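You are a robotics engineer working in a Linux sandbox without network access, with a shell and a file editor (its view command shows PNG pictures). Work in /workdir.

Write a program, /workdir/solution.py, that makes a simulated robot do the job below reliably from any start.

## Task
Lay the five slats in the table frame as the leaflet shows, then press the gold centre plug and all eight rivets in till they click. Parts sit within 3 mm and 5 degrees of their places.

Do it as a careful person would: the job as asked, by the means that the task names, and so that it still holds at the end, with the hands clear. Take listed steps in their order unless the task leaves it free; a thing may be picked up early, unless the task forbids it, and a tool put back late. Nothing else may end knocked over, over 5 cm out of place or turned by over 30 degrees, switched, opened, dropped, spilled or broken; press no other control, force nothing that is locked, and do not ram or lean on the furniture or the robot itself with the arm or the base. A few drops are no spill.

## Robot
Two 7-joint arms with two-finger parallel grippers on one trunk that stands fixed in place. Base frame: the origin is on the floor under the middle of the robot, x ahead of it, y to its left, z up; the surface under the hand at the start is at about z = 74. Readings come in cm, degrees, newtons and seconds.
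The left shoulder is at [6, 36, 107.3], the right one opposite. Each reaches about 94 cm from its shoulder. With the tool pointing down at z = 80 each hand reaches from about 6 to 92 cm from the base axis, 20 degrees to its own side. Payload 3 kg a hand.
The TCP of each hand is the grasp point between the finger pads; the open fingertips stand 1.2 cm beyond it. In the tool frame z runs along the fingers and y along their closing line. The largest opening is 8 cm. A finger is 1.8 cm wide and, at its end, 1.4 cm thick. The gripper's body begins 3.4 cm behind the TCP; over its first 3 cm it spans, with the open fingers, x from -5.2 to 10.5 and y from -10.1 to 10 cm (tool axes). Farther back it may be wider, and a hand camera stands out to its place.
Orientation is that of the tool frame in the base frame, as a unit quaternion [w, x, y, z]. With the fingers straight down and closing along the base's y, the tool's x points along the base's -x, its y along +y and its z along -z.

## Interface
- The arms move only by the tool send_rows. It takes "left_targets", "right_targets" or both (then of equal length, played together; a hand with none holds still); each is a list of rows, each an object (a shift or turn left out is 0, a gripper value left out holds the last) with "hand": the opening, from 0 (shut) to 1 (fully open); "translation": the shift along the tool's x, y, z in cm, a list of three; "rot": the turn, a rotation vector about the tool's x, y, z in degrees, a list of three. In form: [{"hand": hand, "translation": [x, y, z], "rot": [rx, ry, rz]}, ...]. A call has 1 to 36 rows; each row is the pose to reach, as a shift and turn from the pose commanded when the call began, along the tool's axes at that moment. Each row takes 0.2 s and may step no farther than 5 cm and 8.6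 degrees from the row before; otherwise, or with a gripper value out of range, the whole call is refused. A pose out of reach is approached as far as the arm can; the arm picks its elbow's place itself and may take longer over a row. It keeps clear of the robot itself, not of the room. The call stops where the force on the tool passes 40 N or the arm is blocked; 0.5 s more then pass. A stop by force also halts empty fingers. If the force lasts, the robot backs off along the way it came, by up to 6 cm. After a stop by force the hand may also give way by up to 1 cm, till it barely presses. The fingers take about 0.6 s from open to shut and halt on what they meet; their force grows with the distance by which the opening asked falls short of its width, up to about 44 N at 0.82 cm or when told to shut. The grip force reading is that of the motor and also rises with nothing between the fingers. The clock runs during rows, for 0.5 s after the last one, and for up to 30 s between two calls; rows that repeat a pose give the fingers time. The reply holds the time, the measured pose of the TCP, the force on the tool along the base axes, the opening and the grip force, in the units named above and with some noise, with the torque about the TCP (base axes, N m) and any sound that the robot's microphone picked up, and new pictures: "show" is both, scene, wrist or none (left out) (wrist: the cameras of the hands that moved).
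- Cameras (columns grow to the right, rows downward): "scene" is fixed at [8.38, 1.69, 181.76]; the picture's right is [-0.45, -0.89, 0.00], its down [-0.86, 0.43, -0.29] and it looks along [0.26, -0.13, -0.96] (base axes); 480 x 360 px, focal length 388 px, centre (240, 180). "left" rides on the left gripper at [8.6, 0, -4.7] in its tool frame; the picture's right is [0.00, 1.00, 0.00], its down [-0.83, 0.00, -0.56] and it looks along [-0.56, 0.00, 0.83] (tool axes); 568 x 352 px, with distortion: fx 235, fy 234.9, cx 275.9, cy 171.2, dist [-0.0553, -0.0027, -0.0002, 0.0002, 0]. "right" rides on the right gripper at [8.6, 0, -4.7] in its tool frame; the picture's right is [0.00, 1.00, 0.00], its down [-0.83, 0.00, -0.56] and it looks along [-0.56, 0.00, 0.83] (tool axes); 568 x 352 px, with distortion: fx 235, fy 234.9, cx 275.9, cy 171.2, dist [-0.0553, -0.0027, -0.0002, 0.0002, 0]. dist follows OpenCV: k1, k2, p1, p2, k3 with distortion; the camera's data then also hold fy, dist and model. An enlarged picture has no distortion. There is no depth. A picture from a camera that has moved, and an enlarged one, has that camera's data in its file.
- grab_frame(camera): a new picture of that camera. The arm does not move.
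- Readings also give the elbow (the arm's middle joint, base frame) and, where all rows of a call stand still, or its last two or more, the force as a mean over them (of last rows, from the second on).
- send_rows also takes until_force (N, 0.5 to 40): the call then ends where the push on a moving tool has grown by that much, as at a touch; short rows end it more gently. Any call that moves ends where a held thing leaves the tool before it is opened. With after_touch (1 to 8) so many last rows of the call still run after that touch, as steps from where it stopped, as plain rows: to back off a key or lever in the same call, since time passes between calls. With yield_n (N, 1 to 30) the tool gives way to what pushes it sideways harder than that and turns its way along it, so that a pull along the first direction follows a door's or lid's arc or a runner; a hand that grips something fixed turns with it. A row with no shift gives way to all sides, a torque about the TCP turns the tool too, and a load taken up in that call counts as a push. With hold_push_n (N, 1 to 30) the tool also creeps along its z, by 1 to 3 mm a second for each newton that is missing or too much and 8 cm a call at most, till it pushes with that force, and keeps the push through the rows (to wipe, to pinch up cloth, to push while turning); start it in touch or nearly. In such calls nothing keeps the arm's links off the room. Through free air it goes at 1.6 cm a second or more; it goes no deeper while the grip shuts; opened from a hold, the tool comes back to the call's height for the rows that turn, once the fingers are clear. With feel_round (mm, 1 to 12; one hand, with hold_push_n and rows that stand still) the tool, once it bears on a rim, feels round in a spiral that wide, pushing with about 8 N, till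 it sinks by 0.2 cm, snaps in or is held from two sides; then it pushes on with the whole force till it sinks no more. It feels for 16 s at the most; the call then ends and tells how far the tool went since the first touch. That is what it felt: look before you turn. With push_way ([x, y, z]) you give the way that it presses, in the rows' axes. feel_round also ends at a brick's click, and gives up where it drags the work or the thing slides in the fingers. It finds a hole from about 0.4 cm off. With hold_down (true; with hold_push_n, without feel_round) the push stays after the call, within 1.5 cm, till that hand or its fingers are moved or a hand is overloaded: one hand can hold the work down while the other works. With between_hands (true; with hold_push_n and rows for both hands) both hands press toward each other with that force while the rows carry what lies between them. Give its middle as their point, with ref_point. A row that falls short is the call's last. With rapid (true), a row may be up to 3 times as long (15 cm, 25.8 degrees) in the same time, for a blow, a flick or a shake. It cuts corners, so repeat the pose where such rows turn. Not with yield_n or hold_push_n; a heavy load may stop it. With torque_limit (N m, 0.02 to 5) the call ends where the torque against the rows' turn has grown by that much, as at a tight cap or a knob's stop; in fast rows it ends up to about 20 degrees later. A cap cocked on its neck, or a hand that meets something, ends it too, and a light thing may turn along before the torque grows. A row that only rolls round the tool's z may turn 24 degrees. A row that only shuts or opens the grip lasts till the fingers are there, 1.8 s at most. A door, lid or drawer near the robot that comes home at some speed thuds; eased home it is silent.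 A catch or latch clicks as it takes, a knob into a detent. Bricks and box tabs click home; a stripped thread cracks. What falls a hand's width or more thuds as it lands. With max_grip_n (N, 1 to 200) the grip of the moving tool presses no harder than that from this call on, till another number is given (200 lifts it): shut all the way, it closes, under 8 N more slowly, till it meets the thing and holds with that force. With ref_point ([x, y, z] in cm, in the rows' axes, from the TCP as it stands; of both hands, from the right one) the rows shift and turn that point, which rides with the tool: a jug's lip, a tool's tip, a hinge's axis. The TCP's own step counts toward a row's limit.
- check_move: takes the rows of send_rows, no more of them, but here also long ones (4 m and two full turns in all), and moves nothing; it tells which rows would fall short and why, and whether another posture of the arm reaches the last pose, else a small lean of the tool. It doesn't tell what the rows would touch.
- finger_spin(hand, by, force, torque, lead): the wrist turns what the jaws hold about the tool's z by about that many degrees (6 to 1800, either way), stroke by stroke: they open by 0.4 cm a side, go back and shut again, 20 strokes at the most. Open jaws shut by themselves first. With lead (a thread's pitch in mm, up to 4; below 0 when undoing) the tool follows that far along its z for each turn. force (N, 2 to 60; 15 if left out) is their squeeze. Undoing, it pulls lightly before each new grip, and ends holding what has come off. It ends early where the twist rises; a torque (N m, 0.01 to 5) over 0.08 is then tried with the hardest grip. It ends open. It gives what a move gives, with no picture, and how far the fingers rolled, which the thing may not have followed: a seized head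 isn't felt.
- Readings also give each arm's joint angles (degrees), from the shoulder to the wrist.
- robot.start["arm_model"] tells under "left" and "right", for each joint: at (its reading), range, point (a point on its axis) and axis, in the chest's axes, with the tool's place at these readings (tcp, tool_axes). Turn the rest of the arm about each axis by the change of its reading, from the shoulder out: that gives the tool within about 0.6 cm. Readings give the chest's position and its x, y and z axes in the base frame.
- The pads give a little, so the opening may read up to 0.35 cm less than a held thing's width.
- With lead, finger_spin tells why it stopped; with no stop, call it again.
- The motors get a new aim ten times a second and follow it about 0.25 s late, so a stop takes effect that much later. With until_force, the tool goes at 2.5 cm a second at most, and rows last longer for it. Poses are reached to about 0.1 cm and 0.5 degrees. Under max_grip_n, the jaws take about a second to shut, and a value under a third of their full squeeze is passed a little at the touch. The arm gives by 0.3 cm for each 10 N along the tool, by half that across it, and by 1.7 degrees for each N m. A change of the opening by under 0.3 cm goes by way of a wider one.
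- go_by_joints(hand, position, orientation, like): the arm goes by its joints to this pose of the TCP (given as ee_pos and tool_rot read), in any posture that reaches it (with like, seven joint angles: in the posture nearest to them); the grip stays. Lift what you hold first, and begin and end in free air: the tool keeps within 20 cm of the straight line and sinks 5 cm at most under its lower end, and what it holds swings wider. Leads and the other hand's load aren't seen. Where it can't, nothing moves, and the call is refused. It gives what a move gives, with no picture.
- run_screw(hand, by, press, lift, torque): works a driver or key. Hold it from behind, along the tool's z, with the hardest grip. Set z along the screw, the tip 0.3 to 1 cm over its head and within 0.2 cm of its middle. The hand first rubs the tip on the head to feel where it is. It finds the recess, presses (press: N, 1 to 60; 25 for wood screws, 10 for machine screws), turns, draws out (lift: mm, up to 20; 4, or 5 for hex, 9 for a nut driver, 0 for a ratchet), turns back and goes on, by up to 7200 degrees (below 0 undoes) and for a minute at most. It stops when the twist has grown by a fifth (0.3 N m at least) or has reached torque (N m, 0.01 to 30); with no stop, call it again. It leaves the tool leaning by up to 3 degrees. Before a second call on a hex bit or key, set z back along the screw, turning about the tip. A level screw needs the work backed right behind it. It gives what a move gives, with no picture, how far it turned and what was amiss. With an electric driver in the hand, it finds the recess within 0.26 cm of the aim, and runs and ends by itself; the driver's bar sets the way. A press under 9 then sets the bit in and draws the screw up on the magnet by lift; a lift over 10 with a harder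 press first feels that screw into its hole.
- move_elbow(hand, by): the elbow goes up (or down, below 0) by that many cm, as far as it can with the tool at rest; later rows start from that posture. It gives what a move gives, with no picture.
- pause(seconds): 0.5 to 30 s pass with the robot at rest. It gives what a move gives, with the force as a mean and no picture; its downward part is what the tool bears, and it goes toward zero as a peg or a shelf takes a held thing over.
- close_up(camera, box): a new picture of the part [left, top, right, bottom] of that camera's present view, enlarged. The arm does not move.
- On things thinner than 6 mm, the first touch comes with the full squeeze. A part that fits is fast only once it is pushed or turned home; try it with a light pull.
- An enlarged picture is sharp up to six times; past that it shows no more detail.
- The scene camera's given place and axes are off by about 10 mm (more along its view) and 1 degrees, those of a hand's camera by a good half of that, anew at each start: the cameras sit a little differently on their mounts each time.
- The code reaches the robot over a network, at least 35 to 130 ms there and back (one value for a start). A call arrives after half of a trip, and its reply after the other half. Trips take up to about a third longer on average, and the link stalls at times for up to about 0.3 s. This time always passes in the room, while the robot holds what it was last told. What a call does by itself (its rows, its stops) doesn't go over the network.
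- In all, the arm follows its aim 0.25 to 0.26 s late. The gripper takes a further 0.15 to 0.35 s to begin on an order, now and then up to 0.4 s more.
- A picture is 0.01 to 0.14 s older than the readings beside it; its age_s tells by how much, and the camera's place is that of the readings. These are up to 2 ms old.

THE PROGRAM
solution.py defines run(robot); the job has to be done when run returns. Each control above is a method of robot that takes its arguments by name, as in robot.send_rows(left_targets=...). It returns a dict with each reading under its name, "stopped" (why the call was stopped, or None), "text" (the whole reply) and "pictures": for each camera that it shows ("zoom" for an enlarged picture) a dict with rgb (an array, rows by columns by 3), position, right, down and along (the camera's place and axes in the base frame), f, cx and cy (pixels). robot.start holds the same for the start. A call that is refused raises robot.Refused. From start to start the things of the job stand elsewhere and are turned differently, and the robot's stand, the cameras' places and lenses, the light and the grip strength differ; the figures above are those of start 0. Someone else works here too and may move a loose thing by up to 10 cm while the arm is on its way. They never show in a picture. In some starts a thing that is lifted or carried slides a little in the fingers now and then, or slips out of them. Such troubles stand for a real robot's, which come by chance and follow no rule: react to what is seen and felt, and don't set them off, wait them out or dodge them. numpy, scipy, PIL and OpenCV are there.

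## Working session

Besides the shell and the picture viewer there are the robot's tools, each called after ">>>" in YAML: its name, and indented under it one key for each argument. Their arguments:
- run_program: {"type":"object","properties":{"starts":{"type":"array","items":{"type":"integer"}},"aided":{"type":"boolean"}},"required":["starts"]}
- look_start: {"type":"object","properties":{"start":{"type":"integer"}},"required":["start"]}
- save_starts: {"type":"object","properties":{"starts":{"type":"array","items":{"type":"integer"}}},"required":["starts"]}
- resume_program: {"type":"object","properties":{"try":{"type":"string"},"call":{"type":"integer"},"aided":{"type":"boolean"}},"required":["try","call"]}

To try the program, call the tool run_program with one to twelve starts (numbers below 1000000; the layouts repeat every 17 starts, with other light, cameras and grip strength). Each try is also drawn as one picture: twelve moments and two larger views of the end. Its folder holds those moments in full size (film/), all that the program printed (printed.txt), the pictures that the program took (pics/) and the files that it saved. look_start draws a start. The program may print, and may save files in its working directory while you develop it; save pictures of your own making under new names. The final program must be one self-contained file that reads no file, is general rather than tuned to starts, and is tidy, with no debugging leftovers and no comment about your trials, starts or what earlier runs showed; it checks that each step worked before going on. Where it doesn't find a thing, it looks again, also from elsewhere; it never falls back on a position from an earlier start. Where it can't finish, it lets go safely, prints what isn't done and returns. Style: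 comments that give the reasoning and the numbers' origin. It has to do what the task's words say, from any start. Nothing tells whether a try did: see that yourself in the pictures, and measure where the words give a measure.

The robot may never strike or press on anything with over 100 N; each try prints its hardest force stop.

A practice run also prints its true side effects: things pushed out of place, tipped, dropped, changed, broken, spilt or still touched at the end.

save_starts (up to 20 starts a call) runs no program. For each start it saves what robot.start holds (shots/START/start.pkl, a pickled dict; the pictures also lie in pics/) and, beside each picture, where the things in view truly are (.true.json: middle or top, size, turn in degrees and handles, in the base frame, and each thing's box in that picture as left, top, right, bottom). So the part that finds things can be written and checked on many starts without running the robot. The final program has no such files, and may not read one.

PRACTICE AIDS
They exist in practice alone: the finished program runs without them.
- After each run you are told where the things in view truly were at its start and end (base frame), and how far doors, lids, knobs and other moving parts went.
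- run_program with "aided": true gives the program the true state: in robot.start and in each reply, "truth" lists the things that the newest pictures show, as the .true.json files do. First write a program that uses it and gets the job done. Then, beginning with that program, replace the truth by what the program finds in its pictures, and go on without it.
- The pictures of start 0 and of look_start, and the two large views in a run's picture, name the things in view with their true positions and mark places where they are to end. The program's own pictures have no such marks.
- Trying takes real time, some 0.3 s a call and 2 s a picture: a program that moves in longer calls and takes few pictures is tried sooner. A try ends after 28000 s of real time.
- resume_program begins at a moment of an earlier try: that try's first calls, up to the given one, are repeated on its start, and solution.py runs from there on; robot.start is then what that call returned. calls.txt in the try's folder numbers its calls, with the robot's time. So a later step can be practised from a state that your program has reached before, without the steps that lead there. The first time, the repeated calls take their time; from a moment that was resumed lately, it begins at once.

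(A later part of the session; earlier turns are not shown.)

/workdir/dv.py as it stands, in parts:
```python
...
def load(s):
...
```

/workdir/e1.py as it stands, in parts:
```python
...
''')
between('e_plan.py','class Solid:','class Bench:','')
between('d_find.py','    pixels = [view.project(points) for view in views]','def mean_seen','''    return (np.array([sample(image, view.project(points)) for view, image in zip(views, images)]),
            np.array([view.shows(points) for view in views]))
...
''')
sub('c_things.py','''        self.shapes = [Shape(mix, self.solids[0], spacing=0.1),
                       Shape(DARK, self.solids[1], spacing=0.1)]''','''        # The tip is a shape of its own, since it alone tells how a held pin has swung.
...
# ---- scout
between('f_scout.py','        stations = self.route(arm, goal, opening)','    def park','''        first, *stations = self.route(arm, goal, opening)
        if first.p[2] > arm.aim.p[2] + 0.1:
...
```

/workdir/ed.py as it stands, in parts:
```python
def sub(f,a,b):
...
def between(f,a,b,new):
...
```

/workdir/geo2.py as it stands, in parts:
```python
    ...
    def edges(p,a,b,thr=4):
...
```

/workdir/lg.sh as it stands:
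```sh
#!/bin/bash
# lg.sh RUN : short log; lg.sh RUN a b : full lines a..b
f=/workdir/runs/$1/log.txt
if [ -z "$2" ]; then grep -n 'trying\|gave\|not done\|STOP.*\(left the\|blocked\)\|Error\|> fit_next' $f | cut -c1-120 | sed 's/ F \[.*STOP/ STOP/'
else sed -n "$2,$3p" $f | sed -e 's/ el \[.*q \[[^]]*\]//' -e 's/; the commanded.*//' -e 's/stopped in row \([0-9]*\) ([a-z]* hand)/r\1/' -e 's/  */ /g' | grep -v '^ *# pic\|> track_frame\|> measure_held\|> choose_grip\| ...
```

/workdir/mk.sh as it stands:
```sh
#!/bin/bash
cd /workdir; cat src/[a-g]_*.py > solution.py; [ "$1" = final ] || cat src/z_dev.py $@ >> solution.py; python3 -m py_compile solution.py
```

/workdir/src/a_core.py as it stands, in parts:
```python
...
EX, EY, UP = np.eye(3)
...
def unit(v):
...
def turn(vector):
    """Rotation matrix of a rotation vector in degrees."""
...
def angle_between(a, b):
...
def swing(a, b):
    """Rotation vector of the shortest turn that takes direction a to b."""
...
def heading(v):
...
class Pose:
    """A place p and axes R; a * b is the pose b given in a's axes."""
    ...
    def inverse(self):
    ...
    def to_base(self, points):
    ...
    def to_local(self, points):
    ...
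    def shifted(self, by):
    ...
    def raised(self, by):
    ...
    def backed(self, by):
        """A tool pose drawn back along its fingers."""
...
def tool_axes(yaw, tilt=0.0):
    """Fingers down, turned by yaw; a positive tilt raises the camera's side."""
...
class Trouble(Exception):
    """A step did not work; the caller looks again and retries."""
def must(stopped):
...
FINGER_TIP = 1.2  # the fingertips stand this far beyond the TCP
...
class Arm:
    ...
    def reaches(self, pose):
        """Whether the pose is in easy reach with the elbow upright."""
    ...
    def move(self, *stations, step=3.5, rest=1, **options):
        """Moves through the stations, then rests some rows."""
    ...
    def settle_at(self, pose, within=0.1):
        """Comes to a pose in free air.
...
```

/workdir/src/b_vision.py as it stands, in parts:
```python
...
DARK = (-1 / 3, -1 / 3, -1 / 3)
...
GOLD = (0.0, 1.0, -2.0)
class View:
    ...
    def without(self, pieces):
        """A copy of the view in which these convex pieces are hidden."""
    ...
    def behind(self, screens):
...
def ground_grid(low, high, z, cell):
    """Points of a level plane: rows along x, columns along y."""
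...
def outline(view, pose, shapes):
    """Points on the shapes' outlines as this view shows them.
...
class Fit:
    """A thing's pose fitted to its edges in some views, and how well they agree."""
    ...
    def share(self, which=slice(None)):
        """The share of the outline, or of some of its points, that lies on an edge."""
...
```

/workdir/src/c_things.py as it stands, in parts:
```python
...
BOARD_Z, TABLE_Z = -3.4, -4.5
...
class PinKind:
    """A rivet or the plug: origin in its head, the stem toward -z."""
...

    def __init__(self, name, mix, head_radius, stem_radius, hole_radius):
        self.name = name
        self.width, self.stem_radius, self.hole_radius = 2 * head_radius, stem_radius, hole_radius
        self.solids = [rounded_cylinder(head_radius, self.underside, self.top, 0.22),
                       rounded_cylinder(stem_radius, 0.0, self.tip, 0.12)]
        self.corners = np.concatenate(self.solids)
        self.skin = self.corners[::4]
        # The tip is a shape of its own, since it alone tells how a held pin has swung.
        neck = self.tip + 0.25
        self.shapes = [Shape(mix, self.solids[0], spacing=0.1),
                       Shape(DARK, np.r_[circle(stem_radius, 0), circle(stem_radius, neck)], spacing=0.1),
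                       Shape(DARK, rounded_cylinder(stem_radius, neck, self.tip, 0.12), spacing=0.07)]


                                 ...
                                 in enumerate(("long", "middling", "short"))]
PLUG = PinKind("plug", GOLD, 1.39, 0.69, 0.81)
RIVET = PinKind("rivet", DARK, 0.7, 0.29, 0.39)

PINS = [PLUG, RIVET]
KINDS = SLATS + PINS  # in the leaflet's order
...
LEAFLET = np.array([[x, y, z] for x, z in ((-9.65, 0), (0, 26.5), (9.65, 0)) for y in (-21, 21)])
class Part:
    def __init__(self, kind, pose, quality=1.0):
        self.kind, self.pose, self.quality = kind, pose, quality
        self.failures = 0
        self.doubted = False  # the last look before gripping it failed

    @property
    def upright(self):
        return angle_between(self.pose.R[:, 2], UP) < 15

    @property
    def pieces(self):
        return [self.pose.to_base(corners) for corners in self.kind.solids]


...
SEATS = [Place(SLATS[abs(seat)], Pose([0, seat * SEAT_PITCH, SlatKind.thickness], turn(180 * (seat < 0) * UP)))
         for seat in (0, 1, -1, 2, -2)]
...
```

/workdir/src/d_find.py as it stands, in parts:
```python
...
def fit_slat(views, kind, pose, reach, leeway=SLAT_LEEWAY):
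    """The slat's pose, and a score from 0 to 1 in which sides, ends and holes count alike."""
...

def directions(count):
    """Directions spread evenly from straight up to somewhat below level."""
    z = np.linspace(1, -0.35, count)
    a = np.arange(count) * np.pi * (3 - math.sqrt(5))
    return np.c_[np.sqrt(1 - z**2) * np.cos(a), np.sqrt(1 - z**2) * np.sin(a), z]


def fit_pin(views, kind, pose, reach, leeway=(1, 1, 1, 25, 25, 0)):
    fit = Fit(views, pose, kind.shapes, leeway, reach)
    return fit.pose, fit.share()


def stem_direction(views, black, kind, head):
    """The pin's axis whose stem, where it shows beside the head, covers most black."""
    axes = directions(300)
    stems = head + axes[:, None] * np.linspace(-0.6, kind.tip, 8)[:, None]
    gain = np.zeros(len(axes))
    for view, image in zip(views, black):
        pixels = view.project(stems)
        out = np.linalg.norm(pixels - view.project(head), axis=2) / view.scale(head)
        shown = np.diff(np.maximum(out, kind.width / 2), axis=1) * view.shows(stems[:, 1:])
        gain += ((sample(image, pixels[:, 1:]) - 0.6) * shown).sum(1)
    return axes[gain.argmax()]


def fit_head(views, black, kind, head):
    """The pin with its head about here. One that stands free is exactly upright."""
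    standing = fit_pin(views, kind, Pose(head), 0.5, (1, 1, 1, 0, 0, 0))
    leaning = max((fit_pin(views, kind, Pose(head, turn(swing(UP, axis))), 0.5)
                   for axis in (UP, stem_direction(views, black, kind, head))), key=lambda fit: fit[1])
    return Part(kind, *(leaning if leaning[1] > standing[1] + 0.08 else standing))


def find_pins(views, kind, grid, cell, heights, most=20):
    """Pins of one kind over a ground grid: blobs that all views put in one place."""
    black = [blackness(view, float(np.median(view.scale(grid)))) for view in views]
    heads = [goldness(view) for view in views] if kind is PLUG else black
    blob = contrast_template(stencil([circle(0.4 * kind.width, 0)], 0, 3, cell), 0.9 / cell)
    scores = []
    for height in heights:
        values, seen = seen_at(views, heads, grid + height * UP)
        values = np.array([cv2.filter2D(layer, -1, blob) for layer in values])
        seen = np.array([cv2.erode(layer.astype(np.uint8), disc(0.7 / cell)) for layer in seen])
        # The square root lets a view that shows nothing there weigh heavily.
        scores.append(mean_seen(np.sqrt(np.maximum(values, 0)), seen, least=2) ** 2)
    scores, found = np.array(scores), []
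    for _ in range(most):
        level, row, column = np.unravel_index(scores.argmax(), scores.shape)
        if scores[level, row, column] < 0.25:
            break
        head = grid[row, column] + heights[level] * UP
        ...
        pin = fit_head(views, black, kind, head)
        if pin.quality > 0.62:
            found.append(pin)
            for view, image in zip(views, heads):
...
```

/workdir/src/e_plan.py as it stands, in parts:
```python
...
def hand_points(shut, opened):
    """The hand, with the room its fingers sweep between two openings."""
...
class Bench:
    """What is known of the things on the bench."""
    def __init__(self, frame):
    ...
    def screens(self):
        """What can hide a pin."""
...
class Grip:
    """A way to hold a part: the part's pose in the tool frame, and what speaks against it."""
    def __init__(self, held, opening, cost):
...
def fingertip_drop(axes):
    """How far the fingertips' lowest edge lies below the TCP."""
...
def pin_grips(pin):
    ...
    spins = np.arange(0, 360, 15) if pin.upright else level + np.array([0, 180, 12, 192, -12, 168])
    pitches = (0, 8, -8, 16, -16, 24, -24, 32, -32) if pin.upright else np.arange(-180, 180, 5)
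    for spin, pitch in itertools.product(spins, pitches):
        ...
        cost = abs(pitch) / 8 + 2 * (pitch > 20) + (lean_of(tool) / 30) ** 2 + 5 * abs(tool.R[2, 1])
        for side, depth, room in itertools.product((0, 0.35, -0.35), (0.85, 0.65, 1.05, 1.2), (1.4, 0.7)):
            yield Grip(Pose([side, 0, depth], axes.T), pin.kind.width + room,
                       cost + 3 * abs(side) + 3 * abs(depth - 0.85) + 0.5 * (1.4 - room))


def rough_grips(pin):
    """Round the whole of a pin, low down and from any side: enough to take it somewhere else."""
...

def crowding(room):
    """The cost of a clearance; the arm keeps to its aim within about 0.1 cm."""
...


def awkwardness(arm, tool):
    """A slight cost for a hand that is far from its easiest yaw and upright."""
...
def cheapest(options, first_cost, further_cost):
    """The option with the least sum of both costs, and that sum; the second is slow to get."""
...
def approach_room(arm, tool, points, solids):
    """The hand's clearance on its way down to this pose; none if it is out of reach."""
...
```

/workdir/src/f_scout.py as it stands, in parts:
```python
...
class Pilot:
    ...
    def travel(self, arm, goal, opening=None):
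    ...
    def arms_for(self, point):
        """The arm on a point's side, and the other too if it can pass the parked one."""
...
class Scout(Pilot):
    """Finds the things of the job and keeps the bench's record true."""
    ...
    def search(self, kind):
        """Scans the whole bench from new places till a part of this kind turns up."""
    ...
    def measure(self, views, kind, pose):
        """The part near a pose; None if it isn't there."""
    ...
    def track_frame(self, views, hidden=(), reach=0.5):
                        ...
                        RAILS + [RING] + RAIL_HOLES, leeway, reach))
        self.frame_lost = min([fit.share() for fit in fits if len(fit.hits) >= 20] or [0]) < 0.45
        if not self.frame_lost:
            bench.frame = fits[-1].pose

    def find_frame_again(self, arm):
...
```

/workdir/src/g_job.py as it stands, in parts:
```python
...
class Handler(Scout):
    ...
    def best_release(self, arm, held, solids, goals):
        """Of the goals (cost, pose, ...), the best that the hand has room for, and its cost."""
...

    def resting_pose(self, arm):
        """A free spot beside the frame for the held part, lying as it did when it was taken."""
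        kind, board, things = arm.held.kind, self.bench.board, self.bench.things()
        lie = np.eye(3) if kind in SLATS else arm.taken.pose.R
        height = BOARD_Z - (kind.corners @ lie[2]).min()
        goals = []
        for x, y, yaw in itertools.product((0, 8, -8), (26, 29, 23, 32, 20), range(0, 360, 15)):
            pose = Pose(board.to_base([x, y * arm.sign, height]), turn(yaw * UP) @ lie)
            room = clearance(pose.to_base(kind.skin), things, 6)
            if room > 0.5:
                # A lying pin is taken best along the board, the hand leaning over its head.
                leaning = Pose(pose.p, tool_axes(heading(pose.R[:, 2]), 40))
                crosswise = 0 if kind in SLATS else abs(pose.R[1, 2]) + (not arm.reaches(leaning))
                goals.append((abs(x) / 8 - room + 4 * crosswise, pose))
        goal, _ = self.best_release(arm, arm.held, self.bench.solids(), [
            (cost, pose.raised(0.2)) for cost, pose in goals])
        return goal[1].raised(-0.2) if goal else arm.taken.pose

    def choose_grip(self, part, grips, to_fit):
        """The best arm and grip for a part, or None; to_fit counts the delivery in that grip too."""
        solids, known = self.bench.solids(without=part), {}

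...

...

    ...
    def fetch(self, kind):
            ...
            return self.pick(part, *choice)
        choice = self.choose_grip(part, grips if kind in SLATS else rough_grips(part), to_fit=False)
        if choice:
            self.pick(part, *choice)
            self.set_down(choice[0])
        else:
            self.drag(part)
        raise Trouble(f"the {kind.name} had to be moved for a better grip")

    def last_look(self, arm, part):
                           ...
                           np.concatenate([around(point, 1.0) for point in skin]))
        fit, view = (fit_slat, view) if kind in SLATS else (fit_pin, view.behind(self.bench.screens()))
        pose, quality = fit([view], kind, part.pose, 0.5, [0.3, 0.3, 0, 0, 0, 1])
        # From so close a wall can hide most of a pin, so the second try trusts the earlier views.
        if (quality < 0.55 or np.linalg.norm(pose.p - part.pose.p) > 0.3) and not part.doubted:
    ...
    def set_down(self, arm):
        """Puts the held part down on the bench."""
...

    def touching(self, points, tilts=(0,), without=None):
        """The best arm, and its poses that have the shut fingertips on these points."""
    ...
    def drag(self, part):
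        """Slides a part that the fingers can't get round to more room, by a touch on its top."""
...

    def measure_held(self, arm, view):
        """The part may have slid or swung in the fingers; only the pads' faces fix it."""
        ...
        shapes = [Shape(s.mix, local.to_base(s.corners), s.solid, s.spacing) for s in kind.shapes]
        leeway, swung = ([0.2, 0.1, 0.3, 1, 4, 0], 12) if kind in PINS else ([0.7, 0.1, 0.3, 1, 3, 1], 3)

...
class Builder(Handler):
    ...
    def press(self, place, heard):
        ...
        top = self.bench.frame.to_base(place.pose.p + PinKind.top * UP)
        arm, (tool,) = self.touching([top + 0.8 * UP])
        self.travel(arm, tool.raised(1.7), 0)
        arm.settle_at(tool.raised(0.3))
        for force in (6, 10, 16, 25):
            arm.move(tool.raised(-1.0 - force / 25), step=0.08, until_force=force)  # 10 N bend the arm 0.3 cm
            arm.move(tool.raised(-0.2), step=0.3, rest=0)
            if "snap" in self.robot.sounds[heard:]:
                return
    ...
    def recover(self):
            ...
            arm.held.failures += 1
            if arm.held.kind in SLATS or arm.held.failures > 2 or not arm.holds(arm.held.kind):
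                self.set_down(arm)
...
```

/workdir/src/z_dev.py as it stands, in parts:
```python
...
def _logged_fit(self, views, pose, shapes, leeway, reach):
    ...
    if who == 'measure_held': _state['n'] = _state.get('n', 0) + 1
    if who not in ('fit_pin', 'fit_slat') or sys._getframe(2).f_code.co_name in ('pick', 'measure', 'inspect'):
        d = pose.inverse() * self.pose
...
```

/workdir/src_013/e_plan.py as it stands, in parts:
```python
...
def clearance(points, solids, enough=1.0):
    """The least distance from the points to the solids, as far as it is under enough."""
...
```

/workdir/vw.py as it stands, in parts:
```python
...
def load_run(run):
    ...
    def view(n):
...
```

View /workdir/my/a.png

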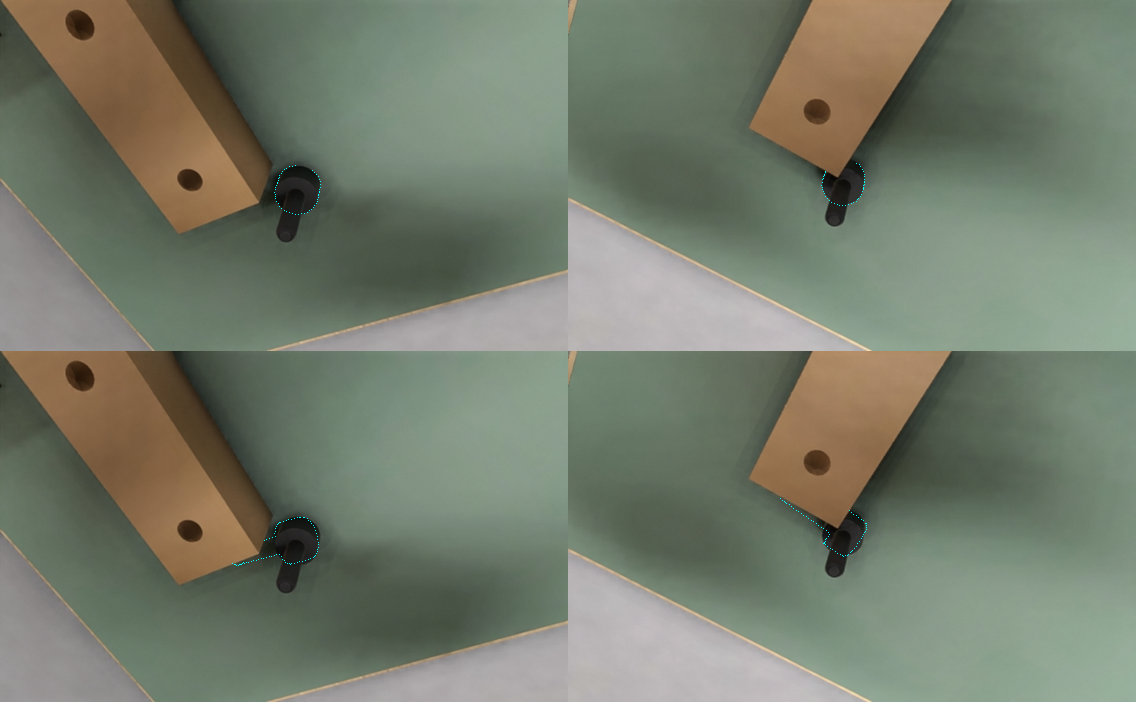

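```bash
cd /workdir && for r in runs/01[1-5]_start*; do python3 - $r <<'E'
import sys,re
L=open(sys.argv[1]+'/log.txt').read().splitlines()
pick=None
for i,l in enumerate(L):
    if '> pick' in l: pick=l.strip()[7:60]; g=l.split('Grip')[1][:22]
    if ('left the tool' in l and 'STOP' in l) or ('trying again' in l and 'no longer square' in l):
        j=i
        while '. t' not in L[j]: j-=1
        print(sys.argv[1][5:],pick,g,'->',re.sub(r' F \[.*gap',' gap',L[j].strip())[:62])
E
done
```

```text
011_start2 right <short slat P[ 61.01 -25.2   76.44] y-180.0 l0. (P[0.  0.  0.2] y-0.0  -> . t292 r 14 [61.14 -8.78 82.98] y-0 l0 gap 0.00 e [0.2  0.1  0
012_start0 <short slat P[45.98 26.25 76.41] y-0.0 l0.1 q0.98 f1> (P[3.9 0.  0.2] y180.0 -> . t319 l 16 [49.84  6.73 86.3 ] y0 l0 gap 0.00 el [ 19.  24. 1
012_start1 <rivet P[62.09 56.11 76.49] y-0.0 l0.3 q0.91 f1> left (P[0.   0.   0.85] y-1 -> . t722 l 19 [57.01 21.28 86.52] y15 l0 gap 0.01 el [ 22.  30. 
012_start2 <rivet P[77.78 31.42 77.71] y0.0 l0.1 q0.88 f1> left  (P[0.   0.   0.85] y18 -> . t708 l 16 [77.77 31.44 79.75] y-0 l0 gap 0.00 el [ 36.  35. 
013_start0 <short slat P[46.01 26.26 76.44] y0.0 l0.2 q0.99 f1>  (P[3.9 0.  0.2] y180.0 -> . t330  HEARD ['thud'] l 25 [47.69 13.77 86.46] y-49 l0 gap 0.
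013_start1 <rivet P[56.35 56.09 76.61] y-0.1 l0.1 q0.92 f1> left (P[0.   0.   0.85] y-1 -> . t863   l 17 [55.88 18.04 85.96] y1 l0 gap 0.01 el [ 22.  30.
015_start0 <rivet P[ 42.63 -49.56  77.63] y0.0 l0.0 q0.83 f1> ri (P[0.   0.   0.85] y18 -> . t652   r 4 [ 42.67 -49.4   86.58] y-0 l8 gap 0.01 el [ 14. -
015_start1 <plug P[ 62.37 -30.41  77.72] y0.0 l0.0 q0.76 f1> rig (P[0.  0.  1.2] y180.0 -> . t708   r 5 [ 62.32 -30.38  81.52] y0 l0 gap 0.41 el [ 28. -3
015_start1 <plug P[ 62.37 -30.41  77.72] y0.0 l0.0 q0.76 f1> rig (P[0.  0.  1.2] y180.0 -> . t709   r 9 [ 62.32 -30.43  82.03] y0 l0 gap 0.00 el [ 27. -3
015_start1 <rivet P[ 62.54 -36.6   76.57] y0.0 l0.0 q0.83 f1> ri (P[0.   0.   0.85] y12 -> . t1598   r 8 [56.02 -4.02 85.88] y0 l0 gap 0.00 el [ 25. -26.
015_start13 <rivet P[ 62.2  -33.74  77.64] y0.0 l0.0 q0.91 f1> ri (P[0.   0.   0.85] y18 -> . t640   r 6 [ 61.51 -32.19  86.5 ] y0 l0 gap 0.00 el [ 24. -3
015_start13 <rivet P[ 65.43 -33.96  74.69] y65.1 l89.0 q0.89 f1>  (P[0.  0.  1.2] y140.3 -> . t716   r 5 [ 66.19 -34.26  78.13] y-23 l39 gap 0.00 el [ 36.
015_start13 <rivet P[ 65.43 -33.96  74.69] y65.1 l89.0 q0.89 f1>  (P[0.  0.  1.2] y140.3 -> . t717   r 13 [ 66.14 -34.25  78.1 ] y-23 l39 gap 0.00 el [ 36
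015_start5 <rivet P[ 77.5  -39.53  77.7 ] y0.0 l0.0 q0.89 f1> ri (P[0.   0.   0.85] y18 -> . t620   r 7 [ 74.84 -19.68  86.55] y0 l0 gap 0.00 el [ 33. -3
015_start9 <rivet P[ 63.12 -29.55  77.75] y0.0 l5.6 q0.67 f1> ri (P[0.  0.  1.2] y-150. -> . t905   r 11 [56.75  5.72 86.36] y5 l1 gap 0.00 el [ 25. -21.
```

```bash
cd /workdir && for r in 013_start1 015_start0 015_start1 015_start13 015_start9; do echo == $r $(grep -m1 'calibrate_camera None' runs/$r/log.txt | cut -c25-50); grep '< measure <rivet\|trying' runs/$r/log.txt | grep -v ' l0.[0-9] ' | cut -c1-110; done; ./lg.sh 015_start9; ./lg.sh 015_start13
```

```text
== 013_start1 P[60.98 7.03 78.48] y0.2
trying again: the short slat is not where it was
trying again: the short slat is not where it was
trying again: no plug is to be found
trying again: stopped in row 17 (left hand): the held thing left the tool; the commanded pose is now the measu
  < measure <rivet P[53.65 21.05 75.83] y-38.4 l79.3 q0.78 f0>  cpu 0.3
trying again: there is no room to grip the rivet
  < measure <rivet P[53.62 21.08 75.88] y-37.7 l78.8 q0.77 f0>  cpu 0.2
trying again: there is no room to grip the rivet
  < measure <rivet P[53.69 21.05 75.8 ] y-44.4 l79.1 q0.79 f0>  cpu 0.3
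trying again: there is no room to grip the rivet
  < measure <rivet P[53.64 21.08 75.83] y-44.3 l79.1 q0.80 f0>  cpu 0.3
trying again: there is no room to grip the rivet
  < measure <rivet P[53.67 21.06 75.82] y-38.5 l79.2 q0.82 f0>  cpu 0.3
trying again: there is no room to grip the rivet
  < measure <rivet P[53.65 21.07 75.85] y-37.7 l78.9 q0.79 f0>  cpu 0.2
trying again: there is no room to grip the rivet
  < measure <rivet P[53.68 21.06 75.83] y-37.8 l78.9 q0.83 f0>  cpu 0.3
trying again: there is no room to grip the rivet
  < measure <rivet P[53.65 21.06 75.88] y-43.9 l78.9 q0.77 f0>  cpu 0.2
trying again: there is no room to grip the rivet
== 015_start0 P[45.98 -7.95 78.47] y-0.0
trying again: stopped in row 2 (right hand): the held thing left the tool; the commanded pose is now the measu
  < measure <rivet P[30.34 28.53 77.57] y-0.0 l3.0 q0.86 f0>  cpu 0.5
== 015_start1 P[60.98 7.01 78.5 ] y0.1
trying again: the table frame is not where it was
trying again: no plug is to be found
trying again: the plug is no longer square in the fingers
trying again: no plug is to be found
trying again: no plug is to be found
trying again: no plug is to be found
trying again: the plug does not go into the slat
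trying again: stopped in row 8 (right hand): the held thing left the tool; the commanded pose is now the measu
  < measure <rivet P[ 55.04 -10.14  75.9 ] y-26.5 l78.9 q0.98 f0>  cpu 0.5
== 015_start13 P[45.97 -7.96 78.42] y-0.1
trying again: stopped in row 24 (left hand): the arm was blocked; the commanded pose is now the measured one
trying again: stopped in row 3 (right hand): the held thing left the tool; the commanded pose is now the measu
  < measure <rivet P[ 65.43 -33.96  74.69] y65.1 l89.0 q0.90 f0>  cpu 0.4
trying again: the rivet is no longer square in the fingers
trying again: the rivet is not where it was
  < measure <rivet P[ 65.26 -33.9   74.71] y42.2 l78.1 q0.90 f0>  cpu 0.5
== 015_start9 P[61.02 7.03 78.46] y0.0
  < measure <rivet P[44.62 30.5  75.86] y-7.7 l55.9 q0.92 f0>  cpu 0.4
  < measure <rivet P[ 63.12 -29.55  77.75] y0.0 l5.6 q0.89 f0>  cpu 0.7
trying again: stopped in row 7 (right hand): the held thing left the tool; the commanded pose is now the measu
  < measure <rivet P[57.24 -9.99 75.85] y-37.2 l78.8 q0.99 f0>  cpu 0.4
102:> fit_next long slat
235:> fit_next middling slat
314:> fit_next middling slat
371:> fit_next short slat
483:> fit_next short slat
554:> fit_next plug
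605:> fit_next rivet
659:> fit_next rivet
712:> fit_next rivet
765:> fit_next rivet
817:> fit_next rivet
870:> fit_next rivet
920:> fit_next rivet
969:> fit_next rivet
997:   . t905   r 11 [56.75  5.72 86.36] y5 l1 F [-0.9  1.8 -0.8] gap 0.00 el [ 25. -21. 129.] q [ 38  33   1 103   0  4
1001:trying again: stopped in row 7 (right hand): the held thing left the tool; the commanded pose is now the measured o
1026:> fit_next rivet
113:> fit_next long slat
248:> fit_next middling slat
378:> fit_next middling slat
436:> fit_next short slat
502:> fit_next short slat
520:   . t400   l 24 [57.21 40.84 79.39] y-180 l1 F [-0.4  0.4  1.2] gap 5.61 el [ 26.  41. 132.] q [ -17   25   10  133
524:trying again: stopped in row 24 (left hand): the arm was blocked; the commanded pose is now the measured one
527:> fit_next short slat
659:> fit_next plug
716:> fit_next rivet
776:> fit_next rivet
802:   . t640   r 6 [ 61.51 -32.19  86.5 ] y0 l0 F [-1.2  1.3  0.5] gap 0.00 el [ 24. -35. 134.] q [  5  20  -1 126   1 
806:trying again: stopped in row 3 (right hand): the held thing left the tool; the commanded pose is now the measured on
829:> fit_next rivet
855:trying again: the rivet is no longer square in the fingers
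857: . t717   r 13 [ 66.14 -34.25  78.1 ] y-23 l39 F [-0.7 -0.7 -0.1] gap 0.00 el [ 36. -38. 119.] q [-3 56  1 75 12 86 
879:> fit_next rivet
890:trying again: the rivet is not where it was
915:> fit_next rivet
963:> fit_next rivet
1018:> fit_next rivet
1065:> fit_next rivet
1118:> fit_next rivet
1168:> fit_next rivet
1217:> fit_next rivet
```

```bash
cd /workdir && sed -n 512,545p runs/015_start13/log.txt | grep -v '# pic' | cut -c1-260; python3 - <<'E'
import pickle
s=pickle.load(open('/workdir/shots/13/start.pkl','rb'))
print(s['arm_model']['left']['range'], s['arm_model']['right']['range'])
E
```

```text
  > measure [v45, v46] short slat P[57.24 40.81 75.34] y-179.6 l0.1
   ~ fit 196 fit_slat [v45, v46] n 306 share 0.92 0.92 d [-0.02 -0.04 -0.08] [ 0.29  0.03 -0.19]
   ~ fit 197 fit_slat [v45, v46] n 402 share 0.85 0.74 d [ 0.   -0.    0.01] [ 0.33 -0.    0.03]
  < measure <short slat P[57.25 40.86 75.27] y-179.8 l0.5 q0.83 f0>  cpu 0.1
  > choose_grip <short slat P[57.25 40.86 75.27] y-179.8 l0.5 q0.81 f1> [..]
  < choose_grip [left, Grip(P[0.  0.  0.2] y180.0 l0.0 open 5.6 c0.0)]  cpu 2.4
  > pick <short slat P[57.25 40.86 75.27] y-179.8 l0.5 q0.81 f1> left Grip(P[0.  0.  0.2] y180.0 l0.0 open 5.6 c0.0)
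   . t400   l 24 [57.21 40.84 79.39] y-180 l1 F [-0.4  0.4  1.2] gap 5.61 el [ 26.  41. 132.] q [ -17   25   10  133  -10   23 -179]  STOP stopped in row 24 (left hand): the arm was blocked; the commanded pose is now the measured one
   !! pick stopped in row 24 (left hand): the arm was blocked; the commanded pose is now the measured one
  !! fetch stopped in row 24 (left hand): the arm was blocked; the commanded pose is now the measured one
 !! fit_next stopped in row 24 (left hand): the arm was blocked; the commanded pose is now the measured one
trying again: stopped in row 24 (left hand): the arm was blocked; the commanded pose is now the measured one
> recover
 . t403   l 11 [57.23 40.97 86.44] y-180 l1 F [-0.2 -0.4 -0.3] gap 5.61 el [ 22.  40. 136.] q [ -20   15   14  134   -6   32 -182]  
> fit_next short slat
 > fetch short slat
  . t405 go_by_joints  l 0 [57.23 40.86 86.45] y-180 l1 F [-1.2  0.3 -0.2] gap 5.61 el [ 22.  38. 136.] q [  -7   14    2  134    0   31 -186]  
  . t410   l 23 [52.36 39.82 92.72] y-58 l19 F [-0.2  0.3  0.9] gap 7.98 el [ 14.  36. 139.] q [  7  -1  -8 145 -33  36 -32]  
  . t412 go_by_joints  l 0 [52.35 39.82 92.72] y-58 l19 F [-0.2  0.2  0.7] gap 7.98 el [ 14.  36. 139.] q [  7  -1  -8 145 -33  36 -32]  
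  . t416   l 16 [50.6  38.71 92.02] y29 l7 F [0.5 0.4 0.1] gap 7.98 el [ 12.  37. 139.] q [  6  -4 -10 151   7  27  19]  
  > measure [v47, v48] short slat P[57.25 40.86 75.27] y-179.8 l0.5
   ~ fit 198 fit_slat [v47, v48] n 306 share 0.90 0.90 d [-0.01  0.    0.01] [ 0.22  0.09 -0.01]
   ~ fit 199 fit_slat [v47, v48] n 402 share 0.84 0.76 d [-0.01  0.    0.01] [ 0.48 -0.04  0.03]
  < measure <short slat P[57.27 40.85 75.29] y-179.8 l1.2 q0.84 f0>  cpu 0.1
  > choose_grip <short slat P[57.27 40.85 75.29] y-179.8 l1.2 q0.81 f2> [..]
  < choose_grip [left, Grip(P[0.  0.  0.2] y180.0 l0.0 open 5.6 c0.0)]  cpu 3.6
  > pick <short slat P[57.27 40.85 75.29] y-179.8 l1.2 q0.81 f2> left Grip(P[0.  0.  0.2] y180.0 l0.0 open 5.6 c0.0)
   . t422 go_by_joints  l 0 [50.61 38.7  92.03] y29 l7 F [ 0.2 -0.3 -0.2] gap 7.98 el [ 12.  37. 139.] q [ -5  -4   1 151   9  27  18]  
   . t427   l 23 [54.32 34.48 87.86] y-126 l3 F [ 0.6  0.4 -0.3] gap 5.58 el [ 19.  36. 137.] q [  -5    8    6  142    2   28 -126]  
   . t430   l 12 [57.27 40.89 79.56] y-180 l1 F [ 0.  -0.2  0.6] gap 5.58 el [ 26.  40. 133.] q [ -15   25    8  133   -5   22 -182]  
[[-164.0, 164.0], [-99.0, 99.0], [-164.0, 164.0], [6.0, 174.0], [-164.0, 164.0], [-33.0, 179.0], [-209.0, 119.0]] [[-164.0, 164.0], [-99.0, 99.0], [-164.0, 164.0], [6.0, 174.0], [-164.0, 164.0], [-33.0, 179.0], [-209.0, 119.0]]
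```

```bash
cd /workdir && cp -r src src_015 && cat > e2.py <<'E'
from ed import *
# pins in any attitude
between('d_find.py','def directions(count):','def fit_pin','''def directions(count):
    """Directions spread evenly over the sphere."""
    z = np.linspace(0.999, -0.999, count)
    a = np.arange(count) * np.pi * (3 - math.sqrt(5))
    return np.c_[np.sqrt(1 - z**2) * np.cos(a), np.sqrt(1 - z**2) * np.sin(a), z]


''')
sub('d_find.py','axes = directions(300)','axes = directions(450)')
between('d_find.py','def fit_pin','def stem_direction','')
between('d_find.py','def fit_head','def find_pins','''def fit_head(views, black, kind, head):
    """The pin with its head about here, in the attitude that explains most edges."""
    standing = Fit(views, Pose(head), kind.shapes, (1, 1, 1, 0, 0, 0), 0.5)
    leaning = [Fit(views, Pose(head, turn(swing(UP, axis))), kind.shapes, (1, 1, 1, 25, 25, 0), 0.5)
               for axis in (UP, stem_direction(views, black, kind, head))]
    # A pin that stands free is exactly upright, so that fit has a head start.
    fit = max([standing] + leaning, key=lambda fit: (fit.hits - 0.5 + 0.08 * (fit is standing)).sum())
    return Part(kind, fit.pose, fit.share())


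''')
sub('d_find.py','if pin.quality > 0.62:','if pin.quality > kind.least_quality:')
sub('c_things.py','''    def __init__(self, name, mix, head_radius, stem_radius, hole_radius):
        self.name = name
''','''    def __init__(self, name, mix, least_quality, head_radius, stem_radius, hole_radius):
        self.name, self.least_quality = name, least_quality
''')
sub('c_things.py','''PLUG = PinKind("plug", GOLD, 1.39, 0.69, 0.81)
RIVET = PinKind("rivet", DARK, 0.7, 0.29, 0.39)

''','''# Nothing else is gold, but holes and shadows are dark: a rivet has to show more of its outline.
PLUG = PinKind("plug", GOLD, 0.42, 1.39, 0.69, 0.81)
RIVET = PinKind("rivet", DARK, 0.62, 0.7, 0.29, 0.39)
''')
sub('c_things.py','''    @property
    def pieces(self):''','''    @property
    def inverted(self):
        return angle_between(self.pose.R[:, 2], UP) > 125

    @property
    def pieces(self):''')
sub('g_job.py','''        fit, view = (fit_slat, view) if kind in SLATS else (fit_pin, view.behind(self.bench.screens()))
        pose, quality = fit([view], kind, part.pose, 0.5, [0.3, 0.3, 0, 0, 0, 1])
''','''        leeway = [0.3, 0.3, 0, 0, 0, 1]
        if kind in SLATS:
            pose, quality = fit_slat([view], kind, part.pose, 0.5, leeway)
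        else:
            fit = Fit([view.behind(self.bench.screens())], part.pose, kind.shapes, leeway, 0.5)
            pose, quality = fit.pose, fit.share()
''')
sub('g_job.py','([0.2, 0.1, 0.3, 1, 4, 0], 12)','([0.2, 0.1, 0.3, 3, 4, 0], 12)')
# grips
sub('e_plan.py','np.arange(-180, 180, 5)','np.arange(-55, 56, 5)')
sub('e_plan.py','''        for side, depth, room in itertools.product((0, 0.35, -0.35), (0.85, 0.65, 1.05, 1.2), (1.4, 0.7)):
            yield Grip(Pose([side, 0, depth], axes.T), pin.kind.width + room,
                       cost + 3 * abs(side) + 3 * abs(depth - 0.85) + 0.5 * (1.4 - room))
''','''        # The farther out at the fingertips, the more easily a head rolls or slips off them.
        for side, (depth, risk), room in itertools.product(
                (0, 0.35, -0.35), ((0.85, 0), (0.65, 0.6), (1.0, 1), (1.15, 5)), (1.4, 0.7)):
            yield Grip(Pose([side, 0, depth], axes.T), pin.kind.width + room,
                       cost + 3 * abs(side) + risk + 0.5 * (1.4 - room))


def stem_grips(pin):
    """By the stem of a pin that stands on its head; the hand leans, to have room to lay it down."""
    for yaw, tilt in itertools.product(range(0, 360, 15), (30, -30, 40, -40)):
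        axes = tool_axes(yaw, tilt)
        tool = Pose(pin.pose.to_base([0, 0, -1.2]), axes).backed(FINGER_TIP)
        yield Grip(tool.inverse() * pin.pose, pin.kind.width + 0.8, abs(tilt) / 12)
''')
sub('g_job.py','''        choice = self.choose_grip(part, grips if kind in SLATS else rough_grips(part), to_fit=False)
        if choice:
            self.pick(part, *choice)
            self.set_down(choice[0])
        else:
            self.drag(part)
''','''        if kind in PINS:
            grips = stem_grips(part) if part.inverted else rough_grips(part)
        choice = self.choose_grip(part, grips, to_fit=False)
        if choice:
            self.pick(part, *choice)
            self.set_down(choice[0])
        else:
            self.shove(part)
''')
between('g_job.py','    def resting_pose','    def choose_grip','''    def resting_pose(self, arm):
        """A free spot beside the frame for the held part, mostly lying as it did when it was taken."""
        kind, board, things = arm.held.kind, self.bench.board, self.bench.things()
        lies = [np.eye(3) if kind in SLATS else arm.taken.pose.R]
        if arm.taken.inverted:  # tipped this far about the fingers' closing line, it falls on its side
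            lies = [arm.taken.pose.R @ turn(angle * arm.held.pose.R[1]) for angle in (75, -75)]
        goals = []
        for lie, x, y, yaw in itertools.product(lies, (0, 8, -8), (26, 29, 23, 32, 20), range(0, 360, 15)):
            height = BOARD_Z - (kind.corners @ lie[2]).min()
            pose = Pose(board.to_base([x, y * arm.sign, height]), turn(yaw * UP) @ lie)
            room = clearance(pose.to_base(kind.skin), things, 6)
            if room > 0.5:
                # The hand will lean over a lying pin's head; along x neither frame nor holder is in its way.
                leaning = Pose(pose.p, tool_axes(heading(pose.R[:, 2]), 40))
                crosswise = 0 if kind in SLATS else abs(pose.R[1, 2]) + (not arm.reaches(leaning))
                goals.append((abs(x) / 8 - room + 4 * crosswise, pose))
        goal, _ = self.best_release(arm, arm.held, self.bench.solids(), [
            (cost, pose.raised(0.2)) for cost, pose in goals])
        return goal[1].raised(-0.2) if goal else arm.taken.pose

''')
between('g_job.py','    def touching','    def measure_held','''    def touching(self, points, tilts=(0,), pushed=None):
        """The best arm, and its poses that have the shut fingertips on these points; or None.

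        A pushed part is in the way only at the first point.
        """
        solids, options = [self.bench.solids(), self.bench.solids(without=pushed)], []
        for arm, yaw, tilt in itertools.product(self.arms_for(points[0]), range(0, 360, 15), tilts):
            axes = tool_axes(yaw, tilt)
            lift = fingertip_drop(axes) * UP - FINGER_TIP * axes[:, 2] * [1, 1, 0]
            options.append((arm, [Pose(point + lift, axes) for point in points]))

        def hindrance(option):
            cost = 0
            for number, pose in enumerate(option[1]):
                if cost < math.inf:
                    cost += crowding(approach_room(option[0], pose, hand_points(0, 0), solids[number > 0]))
            return cost

        return cheapest(options, lambda o: awkwardness(o[0], o[1][0]) + 5 * (o[0] is not self.active),
                        hindrance)[0]

    def shove(self, part):
        """Pushes a part that the fingers can't get round, from its side, to more room."""
        things, skin = self.bench.things(without=part), part.kind.skin
        middle = skin[np.abs(skin[:, 0]) < 2]  # where it is to be gripped
        low = part.pose.to_base(part.kind.corners)[:, 2].min()

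        def worth(push):
            moved = push[3]
            off_board = np.abs(self.bench.board.to_local(moved.p))[:2] - [14, 40]
            return (clearance(moved.to_base(middle), things, 4) - push[2] / 10 - max(0, off_board.max()) / 2
                    + 2 * min(0, clearance(moved.to_base(skin), things)))

        for point, inward, distance, moved in sorted(pushes(part), key=worth, reverse=True):
            # The shut fingertips are 0.9 to 1.4 cm from their middle to their sides.
            way = [np.r_[point[:2], low + 0.45] + along * inward
                   for along in np.linspace(-1.7, distance - 1.2, 3)]
            found = self.touching(way, (0, 20, -20), part)
            if found:
                arm, (start, _, end) = found
                self.travel(arm, start.raised(4), 0)
                arm.settle_at(start.raised(2.5))
                must(arm.move(start, step=0.3, until_force=4))
                part.pose = moved
                arm.move(end, step=0.4, until_force=5)  # a slat slides at under 1 N
                arm.move(arm.aim.shifted(-0.5 * inward))
                self.unsure_at = moved.p
                return
        raise Trouble(f"there is no room for the fingers round the {part.kind.name}")

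''')
sub('e_plan.py','def crowding','''def pushes(part):
    """Level pushes square on a part's outline: where, which way, how far, and the pose after it."""
    corners = part.pose.to_base(part.kind.corners) * [1, 1, 0]
    rim = corners[ConvexHull(corners[:, :2]).vertices]
    rim = np.r_[rim, rim[:1]]
    way = np.r_[0, np.cumsum(np.linalg.norm(np.diff(rim, axis=0), axis=1))]
    spread = corners.var(0).sum() / 2  # about the mean square of the weight's distance from the middle
    for at in np.linspace(0, way[-1], 24, endpoint=False):
        edge = np.searchsorted(way, at, "right") - 1
        along = unit(rim[edge + 1] - rim[edge])
        point, inward = rim[edge] + (at - way[edge]) * along, np.cross(UP, along)
        lever = np.cross(point - part.pose.p, inward)[2]
        for distance in (3, 5):
            # Sliding friction shares the push between a slide and a turn by its lever.
            slide = distance / (1 + lever**2 / spread)
            yield point, inward, distance, Pose(part.pose.p + slide * inward,
                                                turn(math.degrees(slide * lever / spread) * UP) @ part.pose.R)


def crowding''')
sub('g_job.py','''        arm, (tool,) = self.touching([top + 0.8 * UP])
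        self.travel(arm, tool.raised(1.7), 0)
        arm.settle_at(tool.raised(0.3))
        for force in (6, 10, 16, 25):
            arm.move(tool.raised(-1.0 - force / 25), step=0.08, until_force=force)  # 10 N bend the arm 0.3 cm
            arm.move(tool.raised(-0.2), step=0.3, rest=0)
''','''        found = self.touching([top + 1.1 * UP])
        if found is None:
            raise Trouble(f"there is no room to press the {place.kind.name}")
        arm, (tool,) = found
        self.travel(arm, tool.raised(1.4), 0)
        arm.settle_at(tool)
        for force in (6, 10, 16, 25):
            arm.move(tool.raised(-1.3 - force / 25), step=0.08, until_force=force)  # 10 N bend the arm 0.3 cm
            arm.move(tool.raised(-0.5), step=0.3, rest=0)
''')
sub('g_job.py','arm.held.failures > 2','arm.held.failures > 1')
sub('f_scout.py','''        self.frame_lost = min([fit.share() for fit in fits if len(fit.hits) >= 20] or [0]) < 0.45
        if not self.frame_lost:
            bench.frame = fits[-1].pose
''','''        # With most slats laid, the glimpses of rail between them are too few to count against it.
        good = [fit for fit in fits if len(fit.hits) >= 20 and fit.share() >= 0.45]
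        self.frame_lost = not good or any(len(fit.hits) >= 70 for fit in fits if fit not in good)
        if not self.frame_lost:
            bench.frame = good[-1].pose
''')
sub('z_dev.py',' drag ',' shove ')
sub('z_dev.py',"('fit_pin', 'fit_slat')","('fit_head', '<listcomp>', 'fit_slat')")
E
python3 e2.py && ./mk.sh && grep -h 'fit.*track_frame' runs/015_*/log.txt | awk '{for(i=1;i<=NF;i++) if($i=="n"){print $(i+1), $(i+3)}}' | sort -k2 -n | head -20 | tr '\n' ';'
```

```text
0 0.00;0 0.00;25 0.36;26 0.42;31 0.42;30 0.47;140 0.51;120 0.53;21 0.57;121 0.59;45 0.60;29 0.62;54 0.65;74 0.66;117 0.68;132 0.68;187 0.70;1044 0.71;116 0.71;123 0.71;
```

```bash
cd /workdir && cat > t25.py <<'E'
"""replay pin measures of logged runs"""
from vw import *
import re,sys
from multiprocessing import Pool
def num(s): return np.array([float(x) for x in s.split()])
def go(run):
    d,view=load_run(run); L=open(f'runs/{run}/log.txt').read().splitlines(); out=[]
    m=re.search(r'P\[(.*?)\] y(\S+)',[l for l in L if '< calibrate_camera' in l][0]); F=Pose(num(m[1]),turn(float(m[2])*UP))
    s=Scout.__new__(Scout); s.bench=Bench(F)
    for p in SEATS: s.bench.fitted[p]=Part(p.kind,p.pose)
    for i,l in enumerate(L):
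        m=re.search(r'> measure \[v(\d+), v(\d+)\] (rivet|plug) P\[(.*?)\]',l)
        if not m: continue
        o=re.search(r'< measure <\w+ P\[(.*?)\] y\S+ l(\S+) q(\S+)',L[i+1])
        r=s.measure([view(int(m[1])),view(int(m[2]))],RIVET if m[3]=='rivet' else PLUG,Pose(num(m[4])))
        new=r and (r.pose.p,round(angle_between(r.pose.R[:,2],UP)),round(r.quality,2))
        if bool(o)!=bool(r) or (o and (np.linalg.norm(num(o[1])-r.pose.p)>0.04 or abs(float(o[2])-new[1])>2)):
            out.append('%s v%s old %s new %s'%(run,m[1],o and o.groups(),new))
    return out
if __name__=='__main__':
    with Pool(2) as p:
        for o in p.imap(go,sys.argv[1:]):
            for l in o: print(l,flush=True)
E
python3 t25.py $(cd runs; ls -d 013_* 015_*) 2>&1 | cut -c1-170
```

```text
013_start0 v59 old (' 29.31 -38.07  77.69', '10.1', '0.64') new (array([ 29.34, -38.08,  77.52]), 0, np.float64(0.65))
013_start0 v61 old (' 29.29 -38.03  77.58', '7.2', '0.75') new (array([ 29.32, -38.03,  77.61]), 0, np.float64(0.71))
013_start1 v86 old (' 62.38 -30.37  77.66', '5.1', '0.79') new (array([ 62.38, -30.38,  77.65]), 0, np.float64(0.72))
015_start0 v79 old ('30.34 28.53 77.57', '3.0', '0.86') new (array([30.35, 28.53, 77.58]), 0, np.float64(0.8))
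015_start13 v77 old None new (array([ 65.25, -33.92,  74.71]), 78, np.float64(0.91))
015_start5 v82 old (' 75.95 -30.45  75.67', '0.0', '0.74') new (array([ 75.95, -30.45,  75.58]), 180, np.float64(0.91))
015_start5 v95 old (' 66.   -23.99  75.67', '0.0', '0.91') new (array([ 66.  , -23.99,  75.59]), 180, np.float64(1.0))
015_start5 v108 old (' 66.   -23.97  75.71', '0.0', '0.91') new (array([ 65.99, -23.98,  75.61]), 180, np.float64(0.99))
```

```bash
cd /workdir && cat > t26.py <<'E'
"""replay scans of logged runs: pins only; prints weak or odd finds"""
from vw import *
import re,sys
from multiprocessing import Pool
def num(s): return np.array([float(x) for x in s.split()])
def go(job):
    run,i=job
    d,view=load_run(run); L=open(f'runs/{run}/log.txt').read().splitlines()
    m=re.search(r'P\[(.*?)\] y(\S+)',[l for l in L if '< calibrate_camera' in l][0]); F=Pose(num(m[1]),turn(float(m[2])*UP))
    B=Bench(F); late=any('fit_next plug' in l for l in L[:i])
    if late:
        for p in SEATS: B.fitted[p]=Part(p.kind,p.pose)
    m=re.search(r'> scan \w+ \[(.*?)\] \[(\d+), (\d+)\]',L[i]); mid=num(m[1]); half=np.array([int(m[2]),int(m[3])])
    j=i; vs=[]
    while '< scan' not in L[j]:
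        if '# picture' in L[j]: vs.append(int(L[j].split()[2]))
        j+=1
    m=re.search(r'P\[(.*?)\] y(\S+)',L[j]); V=[view(n) for n in vs]
    if m: V=[v.without([Pose(num(m[1]),turn(float(m[2])*UP)).to_base(LEAFLET)]) for v in V]
    old=[]
    while L[j+1].lstrip().startswith('<') and ' P[' in L[j+1] and 'None' not in L[j+1]:
        j+=1; m=re.search(r'<(.*?) P\[(.*?)\] y(\S+)',L[j]); k=[k for k in KINDS if k.name==m[1]][0]
        if k in SLATS: B.loose.append(Part(k,Pose(num(m[2]),turn(float(m[3])*UP))))
        elif (np.abs(num(m[2])-mid)[:2]<half).all(): old.append((k,num(m[2])))
    V=[v.behind(B.screens()) for v in V]; grid=ground_grid(mid[:2]-half,mid[:2]+half,F.p[2]+TABLE_Z,0.2)
    new=[p for k in PINS for p in find_pins(V,k,grid,0.2,np.arange(0.7,9.0 if late else 4.3,0.5)) if clearance(p.pose.p[None],B.things())>0.15]
    out='%s v%d n%d:'%(run,vs[0],len(new))
    for p in new:
        if not any(k is p.kind and np.linalg.norm(q-p.pose.p)<0.4 for k,q in old) or p.quality<0.7: out+=' +%s%s l%.0f q%.2f'%(p.kind.name,F.to_local(p.pose.p).round(1).tolist(),angle_between(p.pose.R[:,2],UP),p.quality)
    for k,q in old:
        if not any(k is p.kind and np.linalg.norm(q-p.pose.p)<0.4 for p in new): out+=' LOST %s%s'%(k.name,F.to_local(q).round(1).tolist())
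    return out
if __name__=='__main__':
    jobs=[(r,i) for r in sys.argv[1:] for i,l in enumerate(open(f'runs/{r}/log.txt')) if '> scan' in l]
    with Pool(2) as p:
        for o in p.imap(go,jobs):
            if not o.endswith(':'): print(o,flush=True)
    print(len(jobs))
E
time python3 t26.py $(cd runs; ls -d 015_*) 2>&1 | cut -c1-250
```

```text
Still running in the background as job /tmp/bash_jobs.1000/a282d6e22e74 (pid 4710).
```

```bash
cat /tmp/bash_jobs.1000/a282d6e22e74/stdout /tmp/bash_jobs.1000/a282d6e22e74/stderr
```

```text
015_start1 v16 n5: +plug[1.2, -37.3, -0.6] l0 q0.58
015_start1 v62 n6: +plug[1.3, -37.4, -0.8] l0 q0.52 +rivet[16.4, -56.4, 2.7] l64 q0.63
015_start1 v77 n5: +plug[1.3, -37.4, -0.8] l0 q0.63
015_start1 v85 n5: +plug[1.3, -37.5, -0.7] l0 q0.55
015_start1 v95 n5: +plug[1.3, -37.4, -0.7] l0 q0.55
015_start1 v110 n5: +plug[1.3, -37.5, -0.8] l0 q0.63
015_start1 v125 n5: +plug[1.2, -37.4, -0.7] l0 q0.55
015_start1 v130 n1: +rivet[10.8, 8.2, 0.9] l5 q0.68
015_start1 v140 n5: +plug[1.3, -37.5, -0.8] l0 q0.66
015_start1 v165 n5: +plug[0.0, 0.0, 1.9] l0 q0.84 +rivet[5.2, -5.5, 1.9] l0 q0.93 +rivet[5.2, -11.0, 1.8] l0 q0.95 +rivet[5.1, 5.5, 1.9] l0 q0.80
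015_start13 v64 n3: +rivet[5.3, -11.0, 1.9] l0 q0.85
015_start13 v72 n3: +rivet[5.3, -11.0, 1.9] l0 q0.89
015_start13 v79 n3: +rivet[5.3, -11.0, 1.9] l0 q0.85
015_start5 v16 n5: LOST rivet[25.9, -60.0, -3.7]
015_start5 v73 n3: +rivet[5.2, -11.0, 1.9] l0 q0.90 +rivet[5.3, -5.4, 1.8] l6 q0.99
015_start5 v90 n2: +rivet[5.2, -11.0, 1.9] l0 q0.87
015_start5 v103 n2: +rivet[5.2, -11.0, 1.9] l0 q0.91
015_start6 v38 n3: +rivet[-12.0, -38.5, -0.8] l0 q0.96
015_start6 v59 n4: +rivet[14.1, 42.2, -0.8] l0 q0.92
015_start9 v16 n5: +rivet[2.1, -36.6, -0.8] l0 q0.67
015_start9 v86 n9: +plug[-0.0, -0.0, 1.9] l0 q0.89 +rivet[5.2, -11.0, 1.9] l0 q0.90 +rivet[-5.2, -11.0, 1.9] l0 q0.95 +rivet[-5.2, 11.0, 1.9] l0 q0.96 +rivet[5.2, -5.5, 1.9] l0 q0.96 +rivet[5.2, 11.0, 1.9] l0 q0.96 +rivet[-5.2, -5.5, 1.9] l0 q0.99 +r
45

real	13m5.304s
user	25m1.513s
sys	0m25.792s
```

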